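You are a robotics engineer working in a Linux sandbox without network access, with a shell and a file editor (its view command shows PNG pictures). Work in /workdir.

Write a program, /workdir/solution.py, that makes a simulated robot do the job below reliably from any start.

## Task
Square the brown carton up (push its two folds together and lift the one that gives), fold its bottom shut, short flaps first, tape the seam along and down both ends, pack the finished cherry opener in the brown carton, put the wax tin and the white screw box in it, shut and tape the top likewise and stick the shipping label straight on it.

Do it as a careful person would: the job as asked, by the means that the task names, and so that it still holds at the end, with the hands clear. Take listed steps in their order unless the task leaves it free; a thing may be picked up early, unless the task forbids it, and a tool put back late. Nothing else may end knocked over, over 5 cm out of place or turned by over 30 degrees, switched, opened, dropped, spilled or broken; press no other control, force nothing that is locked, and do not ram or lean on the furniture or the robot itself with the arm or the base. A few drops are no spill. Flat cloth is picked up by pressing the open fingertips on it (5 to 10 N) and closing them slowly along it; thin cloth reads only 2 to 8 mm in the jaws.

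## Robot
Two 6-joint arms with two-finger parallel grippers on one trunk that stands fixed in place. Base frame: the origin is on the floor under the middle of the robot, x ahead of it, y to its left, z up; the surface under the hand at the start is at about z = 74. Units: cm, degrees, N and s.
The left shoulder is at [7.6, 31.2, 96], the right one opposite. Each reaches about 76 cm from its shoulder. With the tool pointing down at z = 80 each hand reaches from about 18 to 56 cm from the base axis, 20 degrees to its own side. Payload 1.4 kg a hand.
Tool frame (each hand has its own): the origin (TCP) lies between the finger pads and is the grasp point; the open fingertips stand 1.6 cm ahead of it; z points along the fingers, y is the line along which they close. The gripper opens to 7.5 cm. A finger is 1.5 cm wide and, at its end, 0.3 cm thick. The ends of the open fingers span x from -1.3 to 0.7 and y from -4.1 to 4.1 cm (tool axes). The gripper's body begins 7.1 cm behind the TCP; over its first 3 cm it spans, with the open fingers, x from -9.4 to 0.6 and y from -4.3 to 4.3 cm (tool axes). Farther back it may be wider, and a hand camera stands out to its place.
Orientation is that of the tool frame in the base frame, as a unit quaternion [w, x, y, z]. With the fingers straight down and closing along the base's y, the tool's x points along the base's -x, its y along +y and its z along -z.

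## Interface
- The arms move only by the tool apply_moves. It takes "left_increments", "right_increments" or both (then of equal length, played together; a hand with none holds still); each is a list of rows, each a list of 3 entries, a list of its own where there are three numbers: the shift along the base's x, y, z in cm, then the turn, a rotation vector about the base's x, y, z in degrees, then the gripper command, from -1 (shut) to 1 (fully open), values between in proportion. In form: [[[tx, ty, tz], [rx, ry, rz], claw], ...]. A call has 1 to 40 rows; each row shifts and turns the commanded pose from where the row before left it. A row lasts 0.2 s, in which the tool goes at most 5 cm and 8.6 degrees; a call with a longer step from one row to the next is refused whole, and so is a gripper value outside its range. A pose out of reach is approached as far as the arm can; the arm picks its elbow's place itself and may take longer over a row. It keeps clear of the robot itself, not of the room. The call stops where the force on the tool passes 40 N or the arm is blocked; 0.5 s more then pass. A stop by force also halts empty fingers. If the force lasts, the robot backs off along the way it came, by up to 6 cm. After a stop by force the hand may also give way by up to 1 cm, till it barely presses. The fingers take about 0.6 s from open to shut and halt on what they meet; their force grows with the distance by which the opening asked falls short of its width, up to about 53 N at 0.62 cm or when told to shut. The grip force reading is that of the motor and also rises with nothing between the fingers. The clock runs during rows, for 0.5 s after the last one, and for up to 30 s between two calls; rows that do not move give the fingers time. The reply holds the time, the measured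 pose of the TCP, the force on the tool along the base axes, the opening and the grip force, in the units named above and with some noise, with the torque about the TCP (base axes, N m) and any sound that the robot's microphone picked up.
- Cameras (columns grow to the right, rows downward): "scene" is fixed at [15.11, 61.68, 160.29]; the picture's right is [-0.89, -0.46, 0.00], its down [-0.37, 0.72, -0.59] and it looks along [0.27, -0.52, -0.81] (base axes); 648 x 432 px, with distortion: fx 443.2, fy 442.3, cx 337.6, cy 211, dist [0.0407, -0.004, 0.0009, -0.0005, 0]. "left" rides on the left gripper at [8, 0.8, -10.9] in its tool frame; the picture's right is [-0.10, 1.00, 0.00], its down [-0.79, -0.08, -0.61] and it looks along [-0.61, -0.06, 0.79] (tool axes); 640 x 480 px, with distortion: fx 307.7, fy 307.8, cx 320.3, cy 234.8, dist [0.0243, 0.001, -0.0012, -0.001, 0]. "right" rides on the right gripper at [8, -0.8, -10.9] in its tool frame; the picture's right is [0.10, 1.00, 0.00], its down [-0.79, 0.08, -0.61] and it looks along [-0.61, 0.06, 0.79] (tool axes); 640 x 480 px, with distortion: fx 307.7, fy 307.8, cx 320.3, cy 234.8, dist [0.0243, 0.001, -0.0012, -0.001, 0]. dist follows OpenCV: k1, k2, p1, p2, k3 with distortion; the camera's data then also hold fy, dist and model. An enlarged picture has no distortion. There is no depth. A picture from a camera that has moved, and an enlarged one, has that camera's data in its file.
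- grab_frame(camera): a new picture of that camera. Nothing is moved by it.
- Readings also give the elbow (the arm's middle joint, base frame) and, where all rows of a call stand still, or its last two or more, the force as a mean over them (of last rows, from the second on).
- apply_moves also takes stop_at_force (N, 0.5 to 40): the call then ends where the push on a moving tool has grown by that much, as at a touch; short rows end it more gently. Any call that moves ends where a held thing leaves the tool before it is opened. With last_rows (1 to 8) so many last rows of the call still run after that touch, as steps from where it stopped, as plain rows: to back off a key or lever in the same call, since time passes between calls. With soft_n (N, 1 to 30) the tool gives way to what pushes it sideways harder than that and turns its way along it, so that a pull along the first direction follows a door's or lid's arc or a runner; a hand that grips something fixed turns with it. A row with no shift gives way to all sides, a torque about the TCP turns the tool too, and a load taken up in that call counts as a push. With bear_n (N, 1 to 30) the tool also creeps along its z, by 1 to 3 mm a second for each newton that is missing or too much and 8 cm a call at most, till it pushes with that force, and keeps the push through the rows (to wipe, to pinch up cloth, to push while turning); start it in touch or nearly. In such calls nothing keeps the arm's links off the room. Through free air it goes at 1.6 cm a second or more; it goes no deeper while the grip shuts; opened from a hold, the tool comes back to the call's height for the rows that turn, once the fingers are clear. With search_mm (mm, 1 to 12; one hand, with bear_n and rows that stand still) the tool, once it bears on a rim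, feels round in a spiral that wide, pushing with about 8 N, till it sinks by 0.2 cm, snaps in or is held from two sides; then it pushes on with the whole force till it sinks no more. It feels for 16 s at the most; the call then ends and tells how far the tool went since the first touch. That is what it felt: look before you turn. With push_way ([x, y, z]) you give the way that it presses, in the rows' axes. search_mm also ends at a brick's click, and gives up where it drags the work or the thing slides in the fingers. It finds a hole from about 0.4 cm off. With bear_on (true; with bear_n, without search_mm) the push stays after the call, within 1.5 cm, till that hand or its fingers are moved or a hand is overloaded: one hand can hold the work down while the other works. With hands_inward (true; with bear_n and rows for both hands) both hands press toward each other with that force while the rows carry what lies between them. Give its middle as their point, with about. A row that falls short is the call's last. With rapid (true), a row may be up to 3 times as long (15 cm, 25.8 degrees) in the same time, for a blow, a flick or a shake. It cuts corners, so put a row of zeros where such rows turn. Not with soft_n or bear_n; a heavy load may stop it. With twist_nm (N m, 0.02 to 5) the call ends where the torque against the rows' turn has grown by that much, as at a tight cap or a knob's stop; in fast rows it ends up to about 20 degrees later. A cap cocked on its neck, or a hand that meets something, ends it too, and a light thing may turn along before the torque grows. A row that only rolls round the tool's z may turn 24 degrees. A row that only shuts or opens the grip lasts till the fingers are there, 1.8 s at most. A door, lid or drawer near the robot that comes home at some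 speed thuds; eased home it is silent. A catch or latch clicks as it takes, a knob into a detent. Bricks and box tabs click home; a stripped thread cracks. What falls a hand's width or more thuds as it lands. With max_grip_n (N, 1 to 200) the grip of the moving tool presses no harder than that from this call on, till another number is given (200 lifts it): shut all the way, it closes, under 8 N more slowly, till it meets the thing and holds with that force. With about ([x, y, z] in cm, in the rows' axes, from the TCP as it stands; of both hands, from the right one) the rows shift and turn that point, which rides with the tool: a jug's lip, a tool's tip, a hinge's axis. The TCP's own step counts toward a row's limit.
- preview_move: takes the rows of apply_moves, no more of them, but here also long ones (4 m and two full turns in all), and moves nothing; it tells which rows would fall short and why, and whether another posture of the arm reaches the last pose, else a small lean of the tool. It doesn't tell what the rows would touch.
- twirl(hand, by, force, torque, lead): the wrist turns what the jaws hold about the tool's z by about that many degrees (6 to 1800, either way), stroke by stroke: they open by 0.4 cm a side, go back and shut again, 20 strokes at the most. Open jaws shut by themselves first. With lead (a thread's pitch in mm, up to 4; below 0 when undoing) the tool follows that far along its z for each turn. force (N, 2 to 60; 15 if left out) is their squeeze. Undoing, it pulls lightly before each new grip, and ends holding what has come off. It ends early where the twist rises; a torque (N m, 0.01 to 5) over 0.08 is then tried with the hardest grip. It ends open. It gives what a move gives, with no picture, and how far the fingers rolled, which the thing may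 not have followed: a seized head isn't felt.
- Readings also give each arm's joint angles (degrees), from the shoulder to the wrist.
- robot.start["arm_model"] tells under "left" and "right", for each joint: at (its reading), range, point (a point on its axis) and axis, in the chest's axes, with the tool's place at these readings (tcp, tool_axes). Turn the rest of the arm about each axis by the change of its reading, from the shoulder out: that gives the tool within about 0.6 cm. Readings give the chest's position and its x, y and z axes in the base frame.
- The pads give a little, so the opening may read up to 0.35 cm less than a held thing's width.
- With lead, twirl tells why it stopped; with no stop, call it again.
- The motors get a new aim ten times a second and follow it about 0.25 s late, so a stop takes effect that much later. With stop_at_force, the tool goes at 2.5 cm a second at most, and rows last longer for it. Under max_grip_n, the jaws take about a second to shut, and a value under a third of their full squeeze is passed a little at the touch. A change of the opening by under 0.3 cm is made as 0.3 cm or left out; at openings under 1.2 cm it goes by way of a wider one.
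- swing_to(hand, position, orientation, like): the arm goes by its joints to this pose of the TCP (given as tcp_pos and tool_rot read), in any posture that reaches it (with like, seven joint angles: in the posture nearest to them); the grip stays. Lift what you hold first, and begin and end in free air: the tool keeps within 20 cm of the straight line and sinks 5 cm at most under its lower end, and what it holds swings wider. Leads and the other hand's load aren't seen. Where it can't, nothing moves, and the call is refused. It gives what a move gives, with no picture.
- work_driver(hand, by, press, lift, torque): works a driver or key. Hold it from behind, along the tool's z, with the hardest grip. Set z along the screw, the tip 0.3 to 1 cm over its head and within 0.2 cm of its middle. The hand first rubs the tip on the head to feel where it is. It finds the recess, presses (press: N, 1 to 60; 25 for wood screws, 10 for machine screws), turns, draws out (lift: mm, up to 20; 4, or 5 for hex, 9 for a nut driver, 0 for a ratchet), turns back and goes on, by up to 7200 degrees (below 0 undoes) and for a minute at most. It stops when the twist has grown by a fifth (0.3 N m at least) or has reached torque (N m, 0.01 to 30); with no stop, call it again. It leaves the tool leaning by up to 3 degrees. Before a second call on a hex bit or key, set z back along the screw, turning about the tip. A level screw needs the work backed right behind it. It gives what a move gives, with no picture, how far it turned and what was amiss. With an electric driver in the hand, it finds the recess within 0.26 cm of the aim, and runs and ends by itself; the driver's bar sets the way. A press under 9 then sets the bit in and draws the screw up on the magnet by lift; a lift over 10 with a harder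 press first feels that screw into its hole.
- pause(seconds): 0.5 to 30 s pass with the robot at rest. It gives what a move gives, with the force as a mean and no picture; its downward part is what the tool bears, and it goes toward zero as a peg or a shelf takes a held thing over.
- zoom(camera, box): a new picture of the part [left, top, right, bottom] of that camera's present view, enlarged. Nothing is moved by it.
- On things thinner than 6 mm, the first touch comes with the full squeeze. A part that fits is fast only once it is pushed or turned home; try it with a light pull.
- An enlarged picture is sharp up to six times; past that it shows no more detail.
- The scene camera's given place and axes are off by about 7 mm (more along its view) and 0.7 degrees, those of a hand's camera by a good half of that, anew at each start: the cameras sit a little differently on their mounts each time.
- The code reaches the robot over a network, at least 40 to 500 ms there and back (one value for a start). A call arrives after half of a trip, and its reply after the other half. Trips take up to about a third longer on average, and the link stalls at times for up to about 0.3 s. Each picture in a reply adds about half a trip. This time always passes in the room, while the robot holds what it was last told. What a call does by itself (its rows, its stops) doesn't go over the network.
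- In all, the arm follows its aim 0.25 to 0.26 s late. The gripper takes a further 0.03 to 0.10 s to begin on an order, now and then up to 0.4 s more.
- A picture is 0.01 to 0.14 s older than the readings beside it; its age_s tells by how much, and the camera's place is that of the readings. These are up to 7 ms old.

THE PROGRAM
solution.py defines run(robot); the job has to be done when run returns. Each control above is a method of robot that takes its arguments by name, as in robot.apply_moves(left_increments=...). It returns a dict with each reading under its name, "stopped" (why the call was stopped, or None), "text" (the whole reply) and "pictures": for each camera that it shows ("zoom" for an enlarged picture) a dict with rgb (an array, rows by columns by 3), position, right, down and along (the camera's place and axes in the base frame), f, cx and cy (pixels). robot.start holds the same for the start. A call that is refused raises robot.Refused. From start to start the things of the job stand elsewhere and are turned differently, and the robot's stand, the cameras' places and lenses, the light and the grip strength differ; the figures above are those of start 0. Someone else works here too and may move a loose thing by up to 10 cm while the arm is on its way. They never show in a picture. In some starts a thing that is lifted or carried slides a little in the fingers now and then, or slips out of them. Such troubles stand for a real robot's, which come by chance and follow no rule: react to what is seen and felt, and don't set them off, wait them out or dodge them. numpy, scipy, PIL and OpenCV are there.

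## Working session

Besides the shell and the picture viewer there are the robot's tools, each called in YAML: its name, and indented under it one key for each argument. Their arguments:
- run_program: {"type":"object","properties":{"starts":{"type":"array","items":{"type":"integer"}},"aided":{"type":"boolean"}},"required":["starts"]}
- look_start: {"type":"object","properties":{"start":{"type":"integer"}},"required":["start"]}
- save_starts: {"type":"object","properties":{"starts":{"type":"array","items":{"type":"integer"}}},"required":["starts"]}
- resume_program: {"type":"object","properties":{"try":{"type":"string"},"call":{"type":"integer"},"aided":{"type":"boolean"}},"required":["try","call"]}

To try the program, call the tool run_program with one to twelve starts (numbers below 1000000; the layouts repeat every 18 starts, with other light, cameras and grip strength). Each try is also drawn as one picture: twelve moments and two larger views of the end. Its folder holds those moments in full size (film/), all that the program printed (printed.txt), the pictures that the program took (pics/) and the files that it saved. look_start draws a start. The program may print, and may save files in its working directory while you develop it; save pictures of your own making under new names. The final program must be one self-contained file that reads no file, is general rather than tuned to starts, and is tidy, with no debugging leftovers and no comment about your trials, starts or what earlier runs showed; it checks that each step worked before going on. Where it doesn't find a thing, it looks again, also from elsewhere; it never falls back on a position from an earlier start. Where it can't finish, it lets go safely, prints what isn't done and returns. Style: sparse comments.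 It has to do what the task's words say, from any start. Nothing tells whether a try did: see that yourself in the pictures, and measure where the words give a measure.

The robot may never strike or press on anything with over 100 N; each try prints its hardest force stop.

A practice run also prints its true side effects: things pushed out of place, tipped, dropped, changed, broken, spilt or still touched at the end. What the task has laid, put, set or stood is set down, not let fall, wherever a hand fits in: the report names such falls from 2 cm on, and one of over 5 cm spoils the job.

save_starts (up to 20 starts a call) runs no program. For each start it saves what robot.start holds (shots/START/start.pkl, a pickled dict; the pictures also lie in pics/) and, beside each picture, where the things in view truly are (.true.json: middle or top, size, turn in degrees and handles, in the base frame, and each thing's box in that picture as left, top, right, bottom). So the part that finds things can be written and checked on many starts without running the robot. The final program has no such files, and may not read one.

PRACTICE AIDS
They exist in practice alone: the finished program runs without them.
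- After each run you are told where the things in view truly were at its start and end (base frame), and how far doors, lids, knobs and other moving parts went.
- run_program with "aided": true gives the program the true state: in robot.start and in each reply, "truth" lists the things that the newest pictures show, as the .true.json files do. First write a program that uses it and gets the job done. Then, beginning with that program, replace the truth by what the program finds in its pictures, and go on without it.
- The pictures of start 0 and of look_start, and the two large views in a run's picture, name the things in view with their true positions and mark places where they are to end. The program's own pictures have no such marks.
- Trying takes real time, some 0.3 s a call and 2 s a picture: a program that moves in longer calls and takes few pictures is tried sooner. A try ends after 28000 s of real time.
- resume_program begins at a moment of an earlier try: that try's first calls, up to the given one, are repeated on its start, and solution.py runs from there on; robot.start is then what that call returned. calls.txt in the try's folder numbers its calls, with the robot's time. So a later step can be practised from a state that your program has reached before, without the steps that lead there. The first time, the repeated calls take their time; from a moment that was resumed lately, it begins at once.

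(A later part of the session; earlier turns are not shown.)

```bash
cd /workdir && cat src/70_hands.py src/75_tape.py
```

```text
# ---------------------------------------------------------------- carrying

GUN_BALLS = np.vstack([[(0, 0, 1.4, 1.4), (0, 0, 4.4, 1.4), (-3, 2.5, GUN_RISE, 2.9)], vec([-18, -21, -24, -28], HANDLE_Y, GUN_RISE, 1.7),
                       vec(*sincos(np.arange(0, 360, 60)), 0, 0) * 3.2 + (-10.6, 5.95, GUN_RISE, 2.9)])
OPENER_BALLS = np.vstack([vec(*(OPENER_SIDE * (1, s) - 0.95 * unit(OPENER_SIDE ** 3 * (1, 8 * s))).T, 0.95, 0.95) for s in (1, 0, -1)])

# For each thing: the widths where it is held, the grip, its weight, the centre of that, and balls that cover it.
Heft = namedtuple("Heft", "widths grip weight centre balls")
HEFTS = {
    "gun": Heft([2.2], 200, 4.0, vec(-12, 4.5, 2.6), GUN_BALLS),
    "opener": Heft([3.7], 200, 3.5, vec(-3, 0, 1.2), OPENER_BALLS),
    "tin": Heft([5.0], 20, 0.4, EZ, vec(*sincos(np.arange(0, 360, 60)), 0, 0) * 1.5 + (0, 0, 1.1, 1.1)),
    "label": Heft([0], 200, 0, LABEL_RISE * EZ, vec(*grid((-2, 1.5, 4.7), (-2.8, 2.8)), LABEL_RISE, 1)),
    "box": Heft([4.0, 6.4], 15, 0.3, EZ, vec(*grid((-1.8, 0, 1.8), (-1, 1)), 1, 1)),
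}


class Hands(Carton):
    """Picks things up, hands them over and sets them down."""

    def grasp(self, arm, name):
        heft = HEFTS[name]
        self.settle(arm)
        self.grip(arm, 0, heft.grip)
        if not heft.widths[0] - 0.6 < arm.opening < heft.widths[-1] + 0.6:
            raise Trouble(f"the {name} is not between the fingers")

    def hold(self, arm, name, grip):
        arm.load = Load(name, inv(grip), *HEFTS[name][2:])
        self.room.pop(name, None)

    def take(self, reply):
        super().take(reply)
        for arm in self.arms:
            if self.has_lost(arm):
                raise Slipped(f"the {arm.load.name} slipped")

    @staticmethod
    def has_lost(arm):
        return arm.load and arm.opening < HEFTS[arm.load.name].widths[0] - 0.8

    def pick(self, arm, name, grips, cost=0):
        """Take a thing by the best of some grips, which are poses in its frame; returns that grip."""
        width = min(HEFTS[name].widths[-1] + 2.6, OPEN)
        for tries in range(5):
            ways = (self.place[name] @ grips)[:, None] @ at(z=[-6, 0])
            near = (norm(pos(ways[:, 0] - arm.goal), axis=1) < 2) & (norm(rotvec(ways[:, 0] @ inv(arm.goal)), axis=1) < 12)
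            way = ways[self.choose(arm, ways, cost - 0.3 * near, width=width, skip=("arms",), touch=("top", name), room=1.5)]
            if tries and norm(pos(way[0] - arm.goal)) < 2 and norm(rotvec(way[0] @ inv(arm.goal))) < 12:
                break
            self.travel(arm, way[0], width)
            if not self.locate(name, [self.snap(arm)], pos(self.place[name]), 14, 0.6):
                self.find(name, arm)
        else:
            raise Trouble(f"the {name} does not keep its place")
        self.move(arm.way(way))
        self.grasp(arm, name)
        self.hold(arm, name, inv(self.place[name]) @ way[1])
        self.shift(arm, 4 * EZ, step=0.7)
        return inv(arm.load.pose)

    def let_go(self, arm, width):
        name, pose = arm.load.name, arm.pose @ arm.load.pose
        arm.load = None
        self.move(arm.way(arm.goal), step=0.5)
        arm.relax()
        self.grip(arm, width)
        self.note(name, on_table((*pos(pose)[:2], yaw(pose))))

    def put(self, arm, places, cost=0):
        """Set the load down on the table, at the best of some places."""
        ways = at(z=[4, 1, -0.2]) @ places[:, None] @ inv(arm.load.pose)
        way = ways[self.choose(arm, ways, cost, skip=("arms",), touch=("top",), room=1.5)]
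        self.travel(arm, way[0])
        self.settle(arm)
        self.move(arm.way(way), step=0.7)
        self.let_go(arm, min(arm.opening + 2.5, OPEN))
        self.move(arm.way(arm.goal @ at(z=-6)))
        arm.idle = True

    def see_load(self, arm, views):
        """Measure how the load lies in the hand."""
        load, hand = arm.load, arm.pose
        looks = KINDS[load.name].looks
        if load.name == "gun":
            from_above = all((inv(hand @ load.pose) @ view.pose)[2, 3] > 12 for view in views)
            looks = {blue: [HANDLE] + [HUB] * from_above, orange: [ROLL, LEADER, ROLLER]}

        def pose(x):
            return at(*x[:3]) @ turn(x[3:]) @ load.pose

        def model(x):
            return {colour: placed(hand @ pose(x), parts) for colour, parts in looks.items()}

        for swing in (0, -15, 15, -35, 35):
            x, match = fit(views, model, vec(0, 0, 0, 0, swing, 0), (1, 0.5, 0.7, 1.5, 6, 2), (40, 24, 14, 8, 5, 4))
            if match > 0.45:
                arm.load = load._replace(pose=pose(x))
                return
        raise Slipped(f"the {load.name} was not seen in the hand")

    def hand_over(self, giver, grip, places):
        """Pass the load to the other hand at the best of some places."""
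        taker, name, back = self.other(giver), giver.load.name, at(z=[-7, 0])
        ways = {giver: places[:, None] @ inv(giver.load.pose) @ back, taker: places[:, None] @ grip @ back}
        self.hold(taker, name, grip)
        rating = np.min([self.rate(arm, way, 4, skip=("arms",)) for arm, way in ways.items()], (0, 2))
        taker.load = None
        k = np.argmax(rating - sum(norm(arm.solve(way[:, 1])[0] - arm.q, axis=1) for arm, way in ways.items()) / 2000)
        self.travel(giver, ways[giver][k, 1])
        self.travel(taker, ways[taker][k, 0], 6)
        self.see_load(giver, [self.snap(taker)])
        self.move(taker.way(giver.pose @ giver.load.pose @ grip @ back), step=1.5)
        self.grasp(taker, name)
        self.hold(taker, name, grip)
        giver.load = None
        self.move(giver.way(giver.goal), taker.way(taker.goal), step=0.7, batch=3)
        self.grip(giver, 6)
        self.move(giver.way(giver.goal @ back[0]), step=1.5)
        giver.idle = True


# ---------------------------------------------------------------- taping

# The gun goes from the table to the right hand, to the left hand, and the other way round to the right hand again.
ON_TABLE, LIFTED, FOR_LEFT, FOR_RIGHT = range(4)
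GUN_GRIPS = {LIFTED: at(-22, HANDLE_Y, GUN_RISE - 0.6) @ ry(180), FOR_LEFT: at(-26.6, HANDLE_Y, GUN_RISE),
             FOR_RIGHT: at(-18.8, HANDLE_Y, GUN_RISE) @ rx(180)}

# Stations of one strip, up an end wall and along the seam: outward from the middle, and upward from the hinges.
STRIP = np.vstack([vec(LONG / 2 + BOARD, [-5.3, -3.1, -0.9]), vec([11.6, 8.9, 6.2, 3.5, 0.8, -2], BOARD / 2)])
ON_WALL, HELD_BY_TAPE = 3, 6
ROLLER_RADIUS, ROLLER_FORCE = 1.2, 5.5
HANGING = ry(90) @ at(z=-GUN_RISE)


class Tape(Hands):
    """Tapes a seam in two overlapping strips: each hand does its own end, while the other holds the flaps down."""

    def __init__(self, robot):
        super().__init__(robot)
        self.gun_grips, self.gun_home, self.bare = dict(GUN_GRIPS), None, {}

    @property
    def gun_stage(self):
        if self.right.load:
            return FOR_RIGHT if self.right.load.pose[0, 0] > 0 else LIFTED
        return FOR_LEFT if self.left.load else ON_TABLE

    def bring_gun(self, stage):
        x, y, z, swing, pitch = self.random.uniform((14, 0, 110, -8, -15), (30, 6, 124, 24, 95), (4000, 5)).T
        meetings = at(x, y, z) @ rz(swing) @ ry(pitch) @ rx(90) @ at(23, -HANDLE_Y, -GUN_RISE)
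        while self.gun_stage != stage:
            then = self.gun_stage + np.sign(stage - self.gun_stage)
            if self.gun_stage == ON_TABLE:
                ahead, up, tilt = grid((0, 0.5, 1, 1.5, 2), (0, 0.5, 1), (0, 4, 8, 12))
                self.gun_grips[LIFTED] = self.pick(self.right, "gun", at(ahead, 0, up) @ GUN_GRIPS[LIFTED] @ ry(tilt),
                                                   np.abs(ahead - 0.5) / 20 + up / 3 + tilt / 60)
                self.gun_home = self.place["gun"] if self.gun_home is None else self.gun_home
            elif then == ON_TABLE:
                x, y = grid((0, 1, 2), (-1, 0, 1))
                self.put(self.right, at(x, y) @ self.gun_home, np.hypot(x, y) / 5)
            else:
                self.hand_over(self.arms[self.gun_stage != FOR_LEFT], self.gun_grips[then], meetings)

    def see_tape(self):
        """Note which stations of the two strips are no more orange than the card beside them."""
        ends = [self.look(arm, apply(self.mouth, vec([-7, 7, 0, 0], arm.side * vec(15, 15, 15, -3), [0, 0, -7, 0])), (24, 36),
                          vec(-0.1, arm.side, 0.9), 25, ("carton",)) for arm in self.arms]
        views = self.see_carton((slice(4, 8, 2), 53), (FLAPS, 90), glances=ends)
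        for arm, end in zip(self.arms, ends):
            points = apply(self.mouth, vec(np.c_[[-1, 1, -5, 5]], arm.side * STRIP[:, 0], np.maximum(STRIP[:, 1], -4.8)))
            votes = 0
            for view in views:
                tone, seen = shown([view], lambda red, yellow, bright: red + yellow, points)
                seen[:, :ON_WALL] *= view is end
                votes += (seen[:2] * seen[2:] * np.clip(tone[:2] - tone[2:] - 0.12, -0.12, 0.3)).sum(0)
            self.bare[arm.name] = (votes < 0) | (self.state[4:8:2].min() < 75)

    def make_room_to_tape(self):
        spots = np.c_[self.state[:3], grid(np.arange(31, 43), np.arange(-4, 7, 2), (0, 5))]
        moved = on_table(spots) @ inv(on_table(self.state))
        merit = np.minimum(self.gap(apply(moved, edge_points(self.room["carton"]))) / 2, 1)
        for arm, stage in zip(self.arms, (FOR_LEFT, FOR_RIGHT)):
            way = self.gun_poses(arm, 0, *STRIP.T, np.arange(len(STRIP)) < ON_WALL, 1) @ GUN_GRIPS[stage]
            way = np.concatenate([way, at(z=11) @ way[-1:], at(z=-3) @ way[::3]])
            merit = np.minimum(merit, self.rate(arm, moved[:, None] @ way, skip=("arms", "carton")).min(1))
        k = np.argmax(merit - norm(spots.T - (*WORK_SPOT, 0), axis=1) / 50)
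        if merit[0] < min(merit[k] - 0.2, 0.6):
            self.carry(spots[:, k], self.turns)

    def tape_seam(self):
        if self.gun_stage == ON_TABLE:
            if "gun" not in self.room:
                self.find("gun", self.right)
            self.see_tape()
            self.make_room_to_tape()
        for arm, stage in zip(self.arms, (FOR_LEFT, FOR_RIGHT)):
            if self.bare[arm.name][:-1].any():
                self.bring_gun(stage)
                self.lay_strip(arm)
        self.bring_gun(ON_TABLE)
        self.see_tape()
        if any(bare[:-1].any() for bare in self.bare.values()):
            raise Trouble("the seam is not taped all along")

    def gun_poses(self, arm, aside, out, up, on_wall, gap):
        """The gun with its roller over points of the carton; on_wall is 1 on the end wall and 0 on top."""
        spots = vec(aside, out, up) + vec(0, on_wall, np.logical_not(on_wall)) * (vec(gap) + ROLLER_RADIUS)
        tilt = np.where(on_wall, -4, 10 - 3 * np.asarray(gap))
        return self.mouth @ at(spots[..., 0]) @ rz(90 - 90 * arm.side) @ at(0, *spots.T[1:]) @ rx(tilt) @ HANGING

    def roller_way(self, arm, aside, out, up, on_wall, gap=0, force=0, drag=0):
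        push = along(self.mouth, -vec(0, arm.side * np.maximum(on_wall, drag), np.logical_not(on_wall)) * vec(force))
        return arm.way(self.gun_poses(arm, aside, out, up, on_wall, gap) @ inv(arm.load.pose), push, apply(arm.load.pose, GUN_RISE * EZ))

    def holder_poses(self, arm, out, up):
        return self.mouth @ at(0, arm.side * np.asarray(out), up) @ lean(arm, 90, 38)

    def rips(self, *ways):
        """Follow ways with the roller; whether tape was heard to come off the roll."""
        self.heard = ""
        for way in ways:
            self.move(way, step=0.7)
        return "rip" in self.heard

    def lay_strip(self, arm):
        holder, bare = self.other(arm), self.bare[arm.name]
        self.travel(arm, self.gun_poses(arm, 0, 18, 4, 1, 0) @ inv(arm.load.pose))
        self.see_carton()
        roll = corners(placed(arm.pose @ arm.load.pose, [ROLL]))
        self.see_load(arm, [self.look(holder, roll, (22, 36), vec(x * arm.side, holder.side, 0.3), 20, ("carton",)) for x in (0.15, 0.7)])
        self.travel(holder, self.holder_poses(holder, 4, 8), 6.2)
        self.settle(holder)
        self.move(holder.way(self.holder_poses(holder, 4, [4, 2, 0.3]), np.outer([1, 8, 16], -EZ)), step=0.8)

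        aside = 0
        self.move(self.roller_way(arm, aside, STRIP[0, 0], [3, STRIP[0, 1]], 1, 1.5))
        self.settle(arm)
        for k, station in enumerate(STRIP):
            on_wall = int(k < ON_WALL)
            first = station if k == 0 else vec(14, station[1]) if k == ON_WALL else STRIP[k - 1]
            if k == ON_WALL:
                self.move(self.roller_way(arm, aside, [STRIP[0, 0]] * 2 + [14], [-0.5, 2.4, 0], [1, 1, 0], [0, 0.2, 1.2]), step=0.7)
                self.settle(arm)
            if k == HELD_BY_TAPE:
                self.move(holder.way(self.holder_poses(holder, [4, 19], [4, 5])))
                self.note_carton(FLAPS, 90)
            land = [self.roller_way(arm, aside, *first, on_wall, 0, [0, ROLLER_FORCE])] * (k in (0, ON_WALL))
            if not self.rips(*land, self.roller_way(arm, aside, *station, on_wall, 0, ROLLER_FORCE, 0.1)) and bare[k]:
                aside = self.seek_seam(arm, aside, first, station, on_wall)
            bare[k] = False
        self.bare[holder.name][-2:] = False
        self.move(self.roller_way(arm, aside, *STRIP[-1], 0, [0, 11]), step=1.2)
        holder.idle = True

    def seek_seam(self, arm, aside, first, last, on_wall):
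        """Roll a stretch again, farther and farther to each side, till the tape takes."""
        stretch = np.array([last, last, first, first, first, last]).T
        for offset in aside + vec(1, -1, 2, -2) * (-1 if aside > 0 else 1):
            if self.rips(self.roller_way(arm, offset, *stretch, on_wall, vec(0, 1, 1, 0, 0, 0), vec(0, 0, 0, 0, 1, 1) * (ROLLER_FORCE + 1))):
                return offset
        return aside
```

```bash
cd /workdir && cat src/80_pack.py src/85_label.py src/90_job.py; cat dev/x.py; cat dev/build.py
```

```text
# ---------------------------------------------------------------- packing

FLOOR = 2 * BOARD
RESTS = at([2.2, 8.4, -10], 0, 1.9)  # flat places on the opener
HEIGHTS = vec(26, 22, 19, 16, 12, 8, 4, 1.5)


def grips_on(name):
    """Grips in a thing's frame, with the hand leaning toward its camera, and what each costs."""
    if name == "opener":
        spin, tilt = grid((0, 180), (0, -12, -24))
        return at(-3.5, 0, 3.6) @ rz(spin) @ ry(180 - tilt), np.abs(tilt) ** 0.5 / 5
    spin, askew, tilt, short = grid(np.arange(0, 360, 90), np.arange(-42, 43, 7), (0, 10, 20, 30, 40, 48, 54), (0, 1, 2))
    cost = (tilt / 80) ** 2 + (short * 2 if name == "tin" else short / 4 + (askew / 35) ** 2 + spin % 180 / 600)
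    return at(z=1.8 + 0.5 * ramp(tilt, 45, 54)) @ rz(spin + askew) @ at(-short) @ ry(180 - tilt), cost


class Packing(Tape):
    """Lowers the opener to the carton's floor, and sets the small things on it."""

    def way_in(self, arm, name, grip):
        """The best way from above the flaps down to a free place, and its rating. High up, the hand leans toward its shoulder."""
        spots, askew = [FLOOR * EZ], vec(0)
        if name != "opener":
            taken = [pos(T) for other, T in self.packed.items() if other != "opener"]
            spots, askew = [p for p in pos(self.packed["opener"] @ RESTS) if all(norm(p - q) > 4 for q in taken)], vec(0, -10, 10)
        places = on_table(self.state) @ np.concatenate([at(*p) @ rz(askew - 90 * arm.side - yaw(grip)) for p in spots])
        how = dict(room=1, skip=("arms", name), touch=("top",))
        below, k = self.best(arm, at(z=HEIGHTS[-2:]) @ places[:, None] @ grip, **how)
        pitch, slant, level = (a[:, None] for a in grid(np.arange(0, 25, 6), np.arange(0, 31, 6), (2, 6, 10)))
        share, middle = ramp(HEIGHTS, level, HEIGHTS[0]), at(*pos(places[k]))
        ways = at(0, 0.5 * arm.side * (HEIGHTS > 10), HEIGHTS) @ middle @ rx(-arm.side * slant * share) @ ry(-pitch * share) @ inv(middle) @ places[k] @ grip
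        above, k = self.best(arm, ways[:, :-2], (pitch + slant)[:, 0] / 300, **how)
        return above if name == "opener" else min(above, below + 0.5), ways[k]

    def plan_packing(self, name):
        """How well a thing can be packed from where it lies, by which hand, and what each grip then costs."""
        grips, cost = grips_on(name)
        kinds = np.round(grips[:, 2, 2] + (grips[:, 1, 1] if name == "opener" else 0), 3)
        plans = []
        for arm in self.arms:
            inward = np.zeros(len(grips))
            for kind in set(kinds):
                grip = grips[kinds == kind][cost[kinds == kind].argmin()]
                arm.load = Load(name, inv(grip), *HEFTS[name][2:])
                inward[kinds == kind] = self.way_in(arm, name, grip)[0]
                arm.load = None
            total = cost + np.clip(0.6 - inward, 0, 1)
            plans.append(((self.rate_grips(arm, name, self.place[name] @ grips) - total).max(), arm, total))
        return max(plans, key=lambda plan: plan[0])

    def rate_grips(self, arm, name, poses):
        return merit_of(self.rate(arm, poses, 1.5, skip=("arms", name), width=OPEN, touch=("top",)))

    def take_up(self, name):
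        """Pick a thing up for packing; one that lies awkwardly is first set down in a handier place."""
        self.find(name, self.left)
        grips = grips_on(name)[0]
        for tries in range(3):
            merit, arm, cost = self.plan_packing(name)
            self.pick(arm, name, grips, cost)
            if merit > 0.25 or tries == 2:
                return arm
            x, y, spin = grid(np.arange(-15, 13, 3), np.arange(-12, 13, 3), (0, -25, 25))
            places, good = at(x, y) @ self.place[name] @ rz(spin), np.argsort(cost)[:60]
            merits = (self.rate_grips(arm, name, places[:, None] @ grips[good]) - cost[good]).max(1)
            tight = np.maximum(3 - self.gap(apply(places, corners(KINDS[name].bulk)), ()), 0)
            self.put(arm, places, tight + norm(vec(x, y, spin / 5), axis=1) / 80 - merits)

    def pack(self, name):
        arm = next((arm for arm in self.arms if arm.load), None)
        if not arm:
            if name not in self.room and self.see_inside(name):
                return
            if name == "opener":
                self.see_carton()
                self.centre_carton()
            arm = self.take_up(name)
        self.lower_in(arm, name)
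        if not self.see_inside(name):
            raise Trouble(f"the {name} is not in the carton")

    def lower_in(self, arm, name):
        self.see_carton()
        if name == "opener":
            self.see_load(arm, [self.snap(arm)])
        rating, way = self.way_in(arm, name, inv(arm.load.pose))
        if rating < -0.7:
            raise Trouble(f"the {name} does not go in as it is held")
        self.travel(arm, way[0])
        for poses in np.split(np.concatenate([way, at(z=-HEIGHTS[-1]) @ way[-1:]]), [2, 4, 8]):
            self.settle(arm)
            self.move(arm.way(poses), step=1)
            if (arm.pose - arm.goal)[2, 3] > 1.2:
                self.move(arm.way(way[way[:, 2, 3] > arm.goal[2, 3]][::-1]))
                raise Trouble(f"the {name} caught on the carton")
        self.let_go(arm, min(arm.opening + 2, OPEN))
        del self.room[name]
        self.move(arm.way(way[::-1]))

    def see_inside(self, name):
        """Whether a patch of the thing's colour shows in the carton; its place there is noted."""
        floor, spots = on_table(self.state), vec(*np.meshgrid(np.arange(-7.5, 8, 0.5), np.arange(-14, 14.5, 0.5)), FLOOR + 3)
        view = self.look(self.left, apply(floor, spots[::56, ::30].reshape(-1, 3)), (30, 42), EZ, 14, ("carton",))
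        colour = {"opener": cherry, "tin": lemon, "box": white_or_blue}[name]
        share = cv2.blur(shown([view], colour, apply(floor, spots))[0], (7, 7), borderType=cv2.BORDER_CONSTANT)
        if share.max() > 0.65:
            lengthwise = at(z=FLOOR) @ rz(90 * np.sign(yaw(self.place[name])))
            self.packed[name] = lengthwise if name == "opener" else at(*spots.reshape(-1, 3)[share.argmax()] - 1.1 * EZ)
            self.note_carton()
        return name in self.packed


# ---------------------------------------------------------------- labelling

PINCHED, DROOP = -4.1, 12
LABEL_SPOT = at(WIDE / 4 + 0.1, 0, BOARD / 2 - LABEL_RISE) @ rz(90)


def label_grips(aside, askew, roll, pitch=0, droop=DROOP):
    return at(PINCHED, aside, LABEL_RISE) @ ry(-droop) @ rz(askew) @ ry(90 + pitch) @ rz(roll) @ BY_TIP


class Labelling(Packing):
    """The right hand pinches the label where it stands out of its feeder and lays it on; the left presses it down."""

    def label_ways(self, grips):
        """For each grip and slope, the way that sets the free edge on the carton and lowers the pinched end; and the slopes' costs."""
        slopes = np.arange(24, 70, 6)[:, None]
        now = slopes + (10 - slopes) * vec(0, 0, 0, 0.5, 1)
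        bent = at(5.7, 0, LABEL_RISE + vec(5, 1.5, 0, 0, 0)) @ ry(now) @ at(PINCHED - 5.7) @ ry(slopes - now) @ at(-PINCHED, 0, -LABEL_RISE)
        return self.mouth @ LABEL_SPOT @ bent @ grips[..., None, None, :, :], slopes[:, 0] / 60

    def take_label(self, arm):
        place = self.find("label", arm)
        self.room["feeder"] = placed(place, [FEEDER])
        pinch = grid((-2, 0, 2), np.arange(-80, 41, 10), (-90, 90))
        laying, cost = self.label_ways(label_grips(*pinch))
        merit = (merit_of(self.rate(arm, laying[:, :, ::4], 1, skip=("arms",), width=0, touch=("carton",)).min(2)) - cost).max(1)
        pitch = np.arange(5, 46, 5)[:, None]
        ways = place @ at([-4, 0]) @ label_grips(*pinch, pitch, 0).reshape(-1, 1, 4, 4)
        cost = np.abs(pinch[0]) / 10 + np.abs(pinch[1]) / 100 + (pitch / 45) ** 2 - merit
        k = self.choose(arm, ways, cost.ravel(), width=3, skip=("label", "arms"), touch=("feeder",), room=1.5)
        self.travel(arm, ways[k, 0], 3)
        self.settle(arm)
        self.move(arm.way(ways[k, 1]), step=0.7)
        self.grasp(arm, "label")
        self.hold(arm, "label", label_grips(*pinch)[k % len(merit)])
        self.move(arm.way(at(*along(place, vec([-1.5, -3], 0, [4, 11])).T) @ arm.goal), step=0.7)

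    def presser_poses(self, ys, ups):
        return self.mouth @ at(LABEL_SPOT[0, 3], ys, ups) @ lean(self.left, 90, 30)

    def press_label(self, y):
        self.move(self.left.way(self.presser_poses(y, [2.5, 0.5, 0.3]), np.outer([0, 1, 8], -EZ)), step=0.8)

    def lay_label(self, arm):
        ways, cost = self.label_ways(inv(arm.load.pose))
        k = self.choose(arm, ways, cost, skip=("arms",), touch=("carton",), room=1)
        self.travel(arm, ways[k, 0])
        self.settle(arm)
        self.see_load(arm, [self.look(self.left, corners(placed(arm.pose @ arm.load.pose, [LABEL])), (22, 30), vec(0, 0.5, 1), 20)])
        way = self.label_ways(inv(arm.load.pose))[0][k]
        self.travel(self.left, self.presser_poses(8, 4), 4)
        self.move(arm.way(way[:2], point=apply(arm.load.pose, vec(5.7, 0, LABEL_RISE))), step=1)
        self.settle(*self.arms, within=0.2)
        arm.load = None
        self.move(arm.way(way[2:]), step=0.5)
        self.press_label(4.2)
        self.grip(arm, 1.5)
        back = -unit(arm.goal[:3, 2] * (1, 1, 0) + EY)
        self.move(arm.way(at(*vec(5 * back, 8 * back + 4 * EZ)) @ arm.goal), step=0.7)
        self.shift(self.left, 3 * EZ)

    def see_label(self):
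        """Whether the label lies straight on the carton's top."""
        spot = self.mouth @ LABEL_SPOT
        view = self.look(self.right, corners(placed(spot, [LABEL])), (22, 32), skip=("carton",))
        x, match = fit([view], lambda x: {white: placed(spot @ at(*x[:2]) @ rz(x[2]), [LABEL])}, (0, 0, 0), (2, 2, 10), (40, 24, 12, 6, 4))
        return match > 0.5 and abs(x[2]) < 10

    def stick_label(self):
        self.see_carton()
        if "label" in self.room or not (self.right.load or self.see_label()):
            self.take_label(self.right)
        if self.right.load:
            self.lay_label(self.right)
        self.travel(self.left, self.presser_poses(4.2, 3.3), 4)
        for y in np.linspace(4.2, -4.6, 5):
            self.press_label(y)
            self.shift(self.left, 2.5 * EZ)
        self.rest(self.left)
        if not self.see_label():
            raise Trouble("the label is not straight on the carton")


class Job(Labelling):
    @property
    def troubles(self):
        return Trouble, self.robot.Refused

    def steps(self):
        return [("look round", self.look_round), ("square the carton up", self.square_up),
                ("turn its bottom up", lambda: self.turn_carton(1)),
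                ("fold the bottom's short flaps", self.fold_short_flaps),
                ("fold the bottom's long flaps", self.fold_long_flaps),
                ("tape the bottom", self.tape_seam), ("turn the carton upright", self.turn_upright),
                ("pack the opener", lambda: self.pack("opener")), ("put the tin in", lambda: self.pack("tin")),
                ("put the screw box in", lambda: self.pack("box")),
                ("fold the top's short flaps", self.fold_short_flaps),
                ("fold the top's long flaps", self.fold_long_flaps),
                ("tape the top", self.tape_seam), ("stick the label on", self.stick_label)]

    def work(self, first=0):
        steps = self.steps()
        for k in range(first, len(steps)):
            try:
                self.attempt(k, steps[k][1])
            except self.troubles as trouble:
                print(f"Stopped: {trouble}. Not done: " + "; ".join(name for name, _ in steps[k:]) + ".")
                break
        self.clear_hands()

    def clear_hands(self):
        """Set down whatever is still held and draw both arms away."""
        for arm in self.arms:
            if arm.load:
                name = arm.load.name
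                spots = at(*grid(*[np.arange(-12, 13, 3)] * 2))
                with suppress(*self.troubles):
                    if name == "gun":
                        self.bring_gun(ON_TABLE)
                    else:
                        self.put(arm, spots @ self.place[name], norm(pos(spots), axis=1) / 20)
        for arm in self.arms * 2:
            with suppress(*self.troubles):
                self.rest(arm)

    def attempt(self, k, step):
        for left in (3, 2, 1, 0):
            try:
                return step()
            except self.troubles as trouble:
                self.back_off(trouble)
                if not left:
                    raise

    def back_off(self, trouble):
        """Stop pushing, free the empty hands, and draw each back where it is most in the clear."""
        for arm in self.arms:
            arm.relax()
            if self.has_lost(arm) or isinstance(trouble, Slipped) and arm.opening < 0.5:
                arm.load = None
            if not arm.load:
                arm.width = min(arm.opening + 2, OPEN)
        with suppress(*self.troubles):
            self.move(*[arm.way(arm.goal) for arm in self.arms], step=0.5)
        for arm in self.arms:
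            ways = at(*(unit(self.random.randn(200, 1, 3) + EZ) * np.c_[[1, 2.5, 4]]).transpose(2, 0, 1)) @ arm.pose
            with suppress(*self.troubles):
                if self.rate(arm, arm.pose[None])[0] < 0.5:
                    self.move(arm.way(ways[self.rate(arm, ways, 4).sum(1).argmax()]), step=1)
                self.anchor(arm)


def run(robot):
    Job(robot).work()
once(5)
"""build.py [final] [extra.py ...] [from=RUN:START:STEP] [stop=K] [v]"""
import sys,glob,pickle,base64,zlib,os
src=''.join(open(f).read() for f in sorted(glob.glob('/workdir/src/[0-9]*.py')))
A=sys.argv[1:]
if 'final' not in A:
    src="import os; os.environ['OPENBLAS_NUM_THREADS']='1'; "+src+open('/workdir/dev/hooks.py').read()
    if os.path.exists('/workdir/dev/probes.py'): src+=open('/workdir/dev/probes.py').read()
    for a in A:
        if a.endswith('.py'): src+=open('/workdir/dev/'+a).read()
        if a=='v': src+='DEV.verbose=True\n'
        if a.startswith('stop='): src+=f'DEV.stop={a[5:]}\n'
        if a.startswith('from='):
            r,s,k=a[5:].split(':'); d=f'{int(r):03d}_start{s}'; st=pickle.load(open(f'/workdir/runs/{d}/step{int(k):02d}.pkl','rb'))
            src+=f'DEV.resume=pickle.loads(zlib.decompress(base64.b64decode({base64.b64encode(zlib.compress(pickle.dumps(st)))!r})))\n'; print('resume',d,'call',st[1])
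compile(src,'s','exec'); open('/workdir/solution.py','w').write(src); print(len(src.splitlines()),'lines')
import subprocess
r=subprocess.run(['/workdir/dev/py','-c','''
import runpy,ast,builtins
G=runpy.run_path("/workdir/solution.py"); T=ast.parse(open("/workdir/solution.py").read())
N=list(ast.walk(T))
known=set(G)|set(dir(builtins))|{n.id for n in N if isinstance(n,ast.Name) and not isinstance(n.ctx,ast.Load)}|{n.arg for n in N if isinstance(n,ast.arg)}|{getattr(n,"name",0) for n in N}
bad={n.id for n in N if isinstance(n,ast.Name)}-known
A={n.attr for n in N if isinstance(n,ast.Attribute) and isinstance(n.ctx,ast.Store)}|set(dir(G["Job"]))|set(dir(G["Arm"]))|set(dir(G["View"]))
bad|={n.attr for n in N if isinstance(n,ast.Attribute) and getattr(n.value,"id",0) in("self","arm")}-A
if bad: print("UNDEFINED",bad)
'''],capture_output=True,text=True); print((r.stdout+r.stderr)[-600:],end='')
```

```bash
cd /workdir && ls dev; cat dev/probes.py; cat dev/ed.py; cat dev/ov.py; cat dev/pr; cat dev/fm.py; ls runs 2>/dev/null | tail -5; ls
```

```text
both
build.py
c1.py
c2.py
c3.py
c4.py
ckpt.py
coll.py
com.py
cs.py
d1.py
dbg.py
dry.py
ed.py
fm.py
gunh.py
hooks.py
kin.py
last.sh
lay.py
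lib.py
m.png
mk.py
mock.py
mont.py
mot.py
mv.py
ov.py
pr
probes.py
py
rep.py
scenes0.png
scenes1.png
t.py
t2.py
tips.py
truth0.json
truth1.json
truth10.json
truth11.json
truth13.json
truth15.json
truth16.json
truth2.json
truth3.json
truth4.json
truth5.json
truth7.json
tx.py
vdbg.py
vis.py
x.py
x2.py
def tr(n):
    t=DEV.truth.get(n); return t if t and t.get('call',0)>=DEV.calls-4 else None
def true_carton(job):
    c=tr('brown carton')
    if not c: return None
    now=lambda n:(tr('brown carton '+n) or {}).get('now',np.nan)
    f=tr('brown carton front top flap'); g=tr('brown carton front bottom flap')
    ax=-vec(*f['axis']) if f else vec(*g['axis']) if g else None
    y=np.degrees(np.arctan2(-ax[0],ax[1])) if ax is not None else c['yaw']+90
    sh=np.nanmean([now('left wall'),now('right wall'),180-now('back wall')]) if any(tr('brown carton '+w+' wall') for w in('left','right','back')) else 90
    P=getattr(job,'G',HERE)@at(*c['centre'])@rz(y)@at(job.turns*8.38,-8.2*sincos(sh)[1])
    return np.r_[pos(P)[:2],yaw(P),sh,[now(f'{w} {"top" if job.sealed else "bottom"} flap') for w in('front','left','back','right')]],c['tilt'],c['centre'][2]
def wrap(cls,name):
    def deco(f):
        old=getattr(cls,name); setattr(cls,name,lambda s,*a,**k: f(lambda: old(s,*a,**k),s,*a,**k))
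    return deco
def ints(a): return ' '.join('?' if x!=x else str(int(round(x))) for x in a)
@wrap(Job,'look_round')
def _(go,s):
    go(); c=DEV.truth.get('brown carton')
    if c: s.G=on_table(s.state)@inv(on_table((*c['centre'][:2],c['yaw']+90))@at(y=-8.2))
    say('found',s.state[:3],*[f'{n[:3]} {thing_error(s,n)}' for n in s.place if n!='table'])
TRUE={'leaflet':('leaflet',rz(90)@at(-9.65)),'gun':('blue tape gun',at(14.1,-5.1)),'opener':('finished cherry opener',rz(180)),'tin':('wax tin',HERE),'label':('shipping label',rz(90)),'box':('white screw box',HERE)}
def thing_error(s,n):
    t=DEV.truth.get(TRUE[n][0])
    if not t or not hasattr(s,'G'): return ints((*pos(s.place[n])[:2],yaw(s.place[n])))
    e=inv(s.G@on_table((*t['centre'][:2],t['yaw']))@TRUE[n][1])@s.place[n]
    return f'{e[0,3]:.1f},{e[1,3]:.1f},{0 if n=="tin" else (yaw(e)+90)%180-90:.0f}'
DEV.fits=[]
@wrap(Job,'fit_carton')
def _(go,s,*a): r=go(); DEV.fits.append(r); return r
@wrap(Job,'see_carton')
def _(go,s,*a,**k):
    DEV.fits.clear(); was=s.state.copy()
    try: return go()
    finally:
        t=true_carton(s)
        if DEV.fits: say(f' #{DEV.calls} see k{s.turns}',s.state[:3],ints(s.state[3:]),'d',(s.state-was)[:3],f'm{max(f[1] for f in DEV.fits):.2f}/{len(DEV.fits)}',*(('| e',(s.state-t[0])[:3],ints(t[0][3:]),'tilt',t[1]) if t else ()))
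@wrap(Job,'confirm_carton')
def _(go,s):
    DEV.fits.clear()
    try: go()
    finally:
        for x,m in DEV.fits[-1:]:
            if m<.6 or norm((x-s.state)[:2])>.7: say(f' #{DEV.calls} confirm',(x-s.state)[:4],m)
def tracing(names,n=8,extra=None):
    old=Motion.send
    def send(s,commands,*lead,**o):
        if not any(f.name in names for f in traceback.extract_stack()) or sys._getframe(1).f_code.co_name=='travel': return old(s,commands,*lead,**o)
        for i in range(0,len(next(iter(commands.values()))),n):
            old(s,{a:P[i:i+n] for a,P in commands.items()},*lead,**o); s.robot.grab_frame(camera='scene'); t=true_carton(s)
            say(f'  #{DEV.calls}',*[x for a in commands for x in (a.name[0],apply(a.pose,a.point),ints(a.felt()))],'|',*((t[0][:3],ints(t[0][3:]),t[1]) if t else ()),extra(s) if extra else '')
    Motion.send=send
@wrap(Job,'back_off')
def _(go,s,e):
    say(f' #{DEV.calls} !!',e,'<'.join(x.name for x in traceback.extract_tb(e.__traceback__)[:0:-1] if x.name not in('_','<lambda>','take','send'))); go()
def true_gun(s,arm):
    """true roller centre and the error of the believed one, in the mouth frame"""
    g=tr('blue tape gun')
    if not g or not arm.load or arm.load.name!='gun': return ''
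    G=arm.pose@arm.load.pose; c=apply(s.G,vec(*g['centre'])); d=unit(c-apply(s.G,vec(*g['handles'][0])))
    R=turn(np.degrees(np.cross(along(G,unit(vec(9.34,1.7,0))),d)))@G
    t=apply(inv(s.mouth),c+along(R,vec(14.1,-5.1,0))); return f'roller {t} e {apply(inv(s.mouth)@G,GUN_RISE*EZ)-t}'
@wrap(Job,'see_load')
def _(go,s,arm,v):
    was=arm.load.pose; go(); d=arm.load.pose@inv(was); say(f' #{DEV.calls} load {arm.name[0]}',pos(d),rotvec(d),f'm{DEV.match:.2f}',true_gun(s,arm))
def fit(*a,old=fit,**k):
    r=old(*a,**k); DEV.match=r[1]; return r
DEV.rolls=False
@wrap(Job,'rips')
def _(go,s,*w):
    r=go(); a=w[0][0]; DEV.ripped+='R' if r else '.'
    if DEV.rolls: s.robot.grab_frame(camera='scene'); say(f'  #{DEV.calls}',r,'goal',apply(inv(s.mouth)@a.goal,a.point),true_gun(s,a),ints(a.felt()))
    return r
@wrap(Job,'lay_strip')
def _(go,s,a):
    DEV.ripped=''
    try: go()
    finally: say(f' #{DEV.calls} strip',a.name,DEV.ripped)
@wrap(Job,'see_tape')
def _(go,s): go(); say(f' #{DEV.calls} tape',*[''.join('_' if b else 'T' for b in v) for v in s.bare.values()])
@wrap(Job,'locate')
def _(go,s,n,v,*a):
    r=go()
    if len(v)<5: say(f' #{DEV.calls} locate',n,r and thing_error(s,n))
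    return r
def once(n=0):
    left=[n]
    @wrap(Job,'back_off')
    def _(go,s,e):
        go(); left[0]-=1
        if left[0]<0: raise SystemExit

def inside(s,n):
    s.robot.grab_frame(camera='scene'); t=DEV.truth.get(TRUE[n][0])
    return (f"{apply(inv(on_table(s.state))@s.G,vec(*t['centre']))} yaw {t['yaw']-s.state[2]:.0f} tilt {t['tilt']} age {DEV.calls-t['call']}" if t and hasattr(s,'G') else '')
@wrap(Job,'pick')
def _(go,s,a,n,*r):
    g=go(); say(f' #{DEV.calls} picked {n} {a.name[0]} t{np.degrees(np.arccos(-g[2,2])):.0f} y{yaw(g):.0f} w{a.opening}',ints(a.felt()),pos(a.pose-a.goal)); return g
@wrap(Job,'pack')
def _(go,s,n): go(); say(f' #{DEV.calls} packed',pos(s.packed[n]),round(yaw(s.packed[n])),inside(s,n) if DEV.truth else '')

@wrap(Job,'see_label')
def _(go,s):
    r=go(); t=tr('shipping label'); c=DEV.truth.get('brown carton'); say(f' #{DEV.calls} label',r,f'm{DEV.match:.2f}',*((apply(inv(s.mouth)@s.G,vec(*t['centre'])),t['yaw']-c['yaw']-90,t['tilt']) if t else ())); return r
import glob
def F(k): return glob.glob(f'/workdir/src/{k}_*.py')[0] if isinstance(k,int) else '/workdir/dev/'+k
def sub(k,a,b,all=False):
    s=open(F(k)).read(); assert s.count(a)==1 or (all and a in s),(k,s.count(a),a); open(F(k),'w').write(s.replace(a,b))
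def redef(k,name,text):
    """replace a def (method or function) by name"""
    import re
    s=open(F(k)).read(); m=re.search(r'^( *)def '+name+r'\(.*\n(?:(?:\1 +.*)?\n)*',s,re.M); assert m,name
    old=m.group(0); tail=old[len(old.rstrip('\n')):]
    open(F(k),'w').write(s[:m.start()]+(text.strip('\n')+tail if text else '')+s[m.end():])
"""ov.py run start step calls... : views with the TRUE-ish (job state) carton overlay and brown score"""
exec(open('/workdir/dev/lib.py').read())
def ov(r,s,k,calls,score=True):
    j,V=gather(r,s,k,max(calls)); ims=[]
    for c in calls:
        v=V[c]; im=draw(v,j.standing(v.state,v.turns)); ims.append(im)
        if score: ims.append(np.dstack([(255*brown(*v.tones())).astype(np.uint8)]*2+[v.hidden.astype(np.uint8)*160]))
    return ims
if len(sys.argv)>4: mont(ov(*map(int,sys.argv[1:4]),[int(a) for a in sys.argv[4:]]),4,320)
#!/bin/bash
# pr [run] [grep pattern] : printed output of the newest (or given) run
cd /workdir/runs; r=${1:-$(ls | tail -1 | cut -c1-3)}; [ "$r" = "-" ] && r=$(ls | tail -1 | cut -c1-3)
for d in $(ls -d $(printf %03d $((10#$r)))_* | sort -V); do echo "--- $d"; grep -v '^\s*$' $d/printed.txt | grep -E -- "${2:-.}" | tail -${3:-400} | cut -c1-220; done
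"""fm.py run start items...: film frames (f3), or pictures by call number (197)"""
exec(open('/workdir/dev/lib.py').read())
d=rundir(*sys.argv[1:3]); F=sorted(glob.glob(d+'/film/*')); P={c:p['file'] for c,n,r in records(d)[1:] for p in r['pictures'].values()}
fs=[F[int(a[1:])] if a[0]=='f' else P[min(P,key=lambda c:abs(c-int(a)))] for a in sys.argv[3:]]
mont([cv2.imread(f)[...,::-1] for f in fs],min(len(fs),2 if len(fs)==4 else 3),int(os.environ.get('W',480 if len(fs)<3 else 400)))
081_start14
082_start0
082_start1
082_start5
082_start7
dev
old
pics
runs
shots
solution.py
src
start0
```

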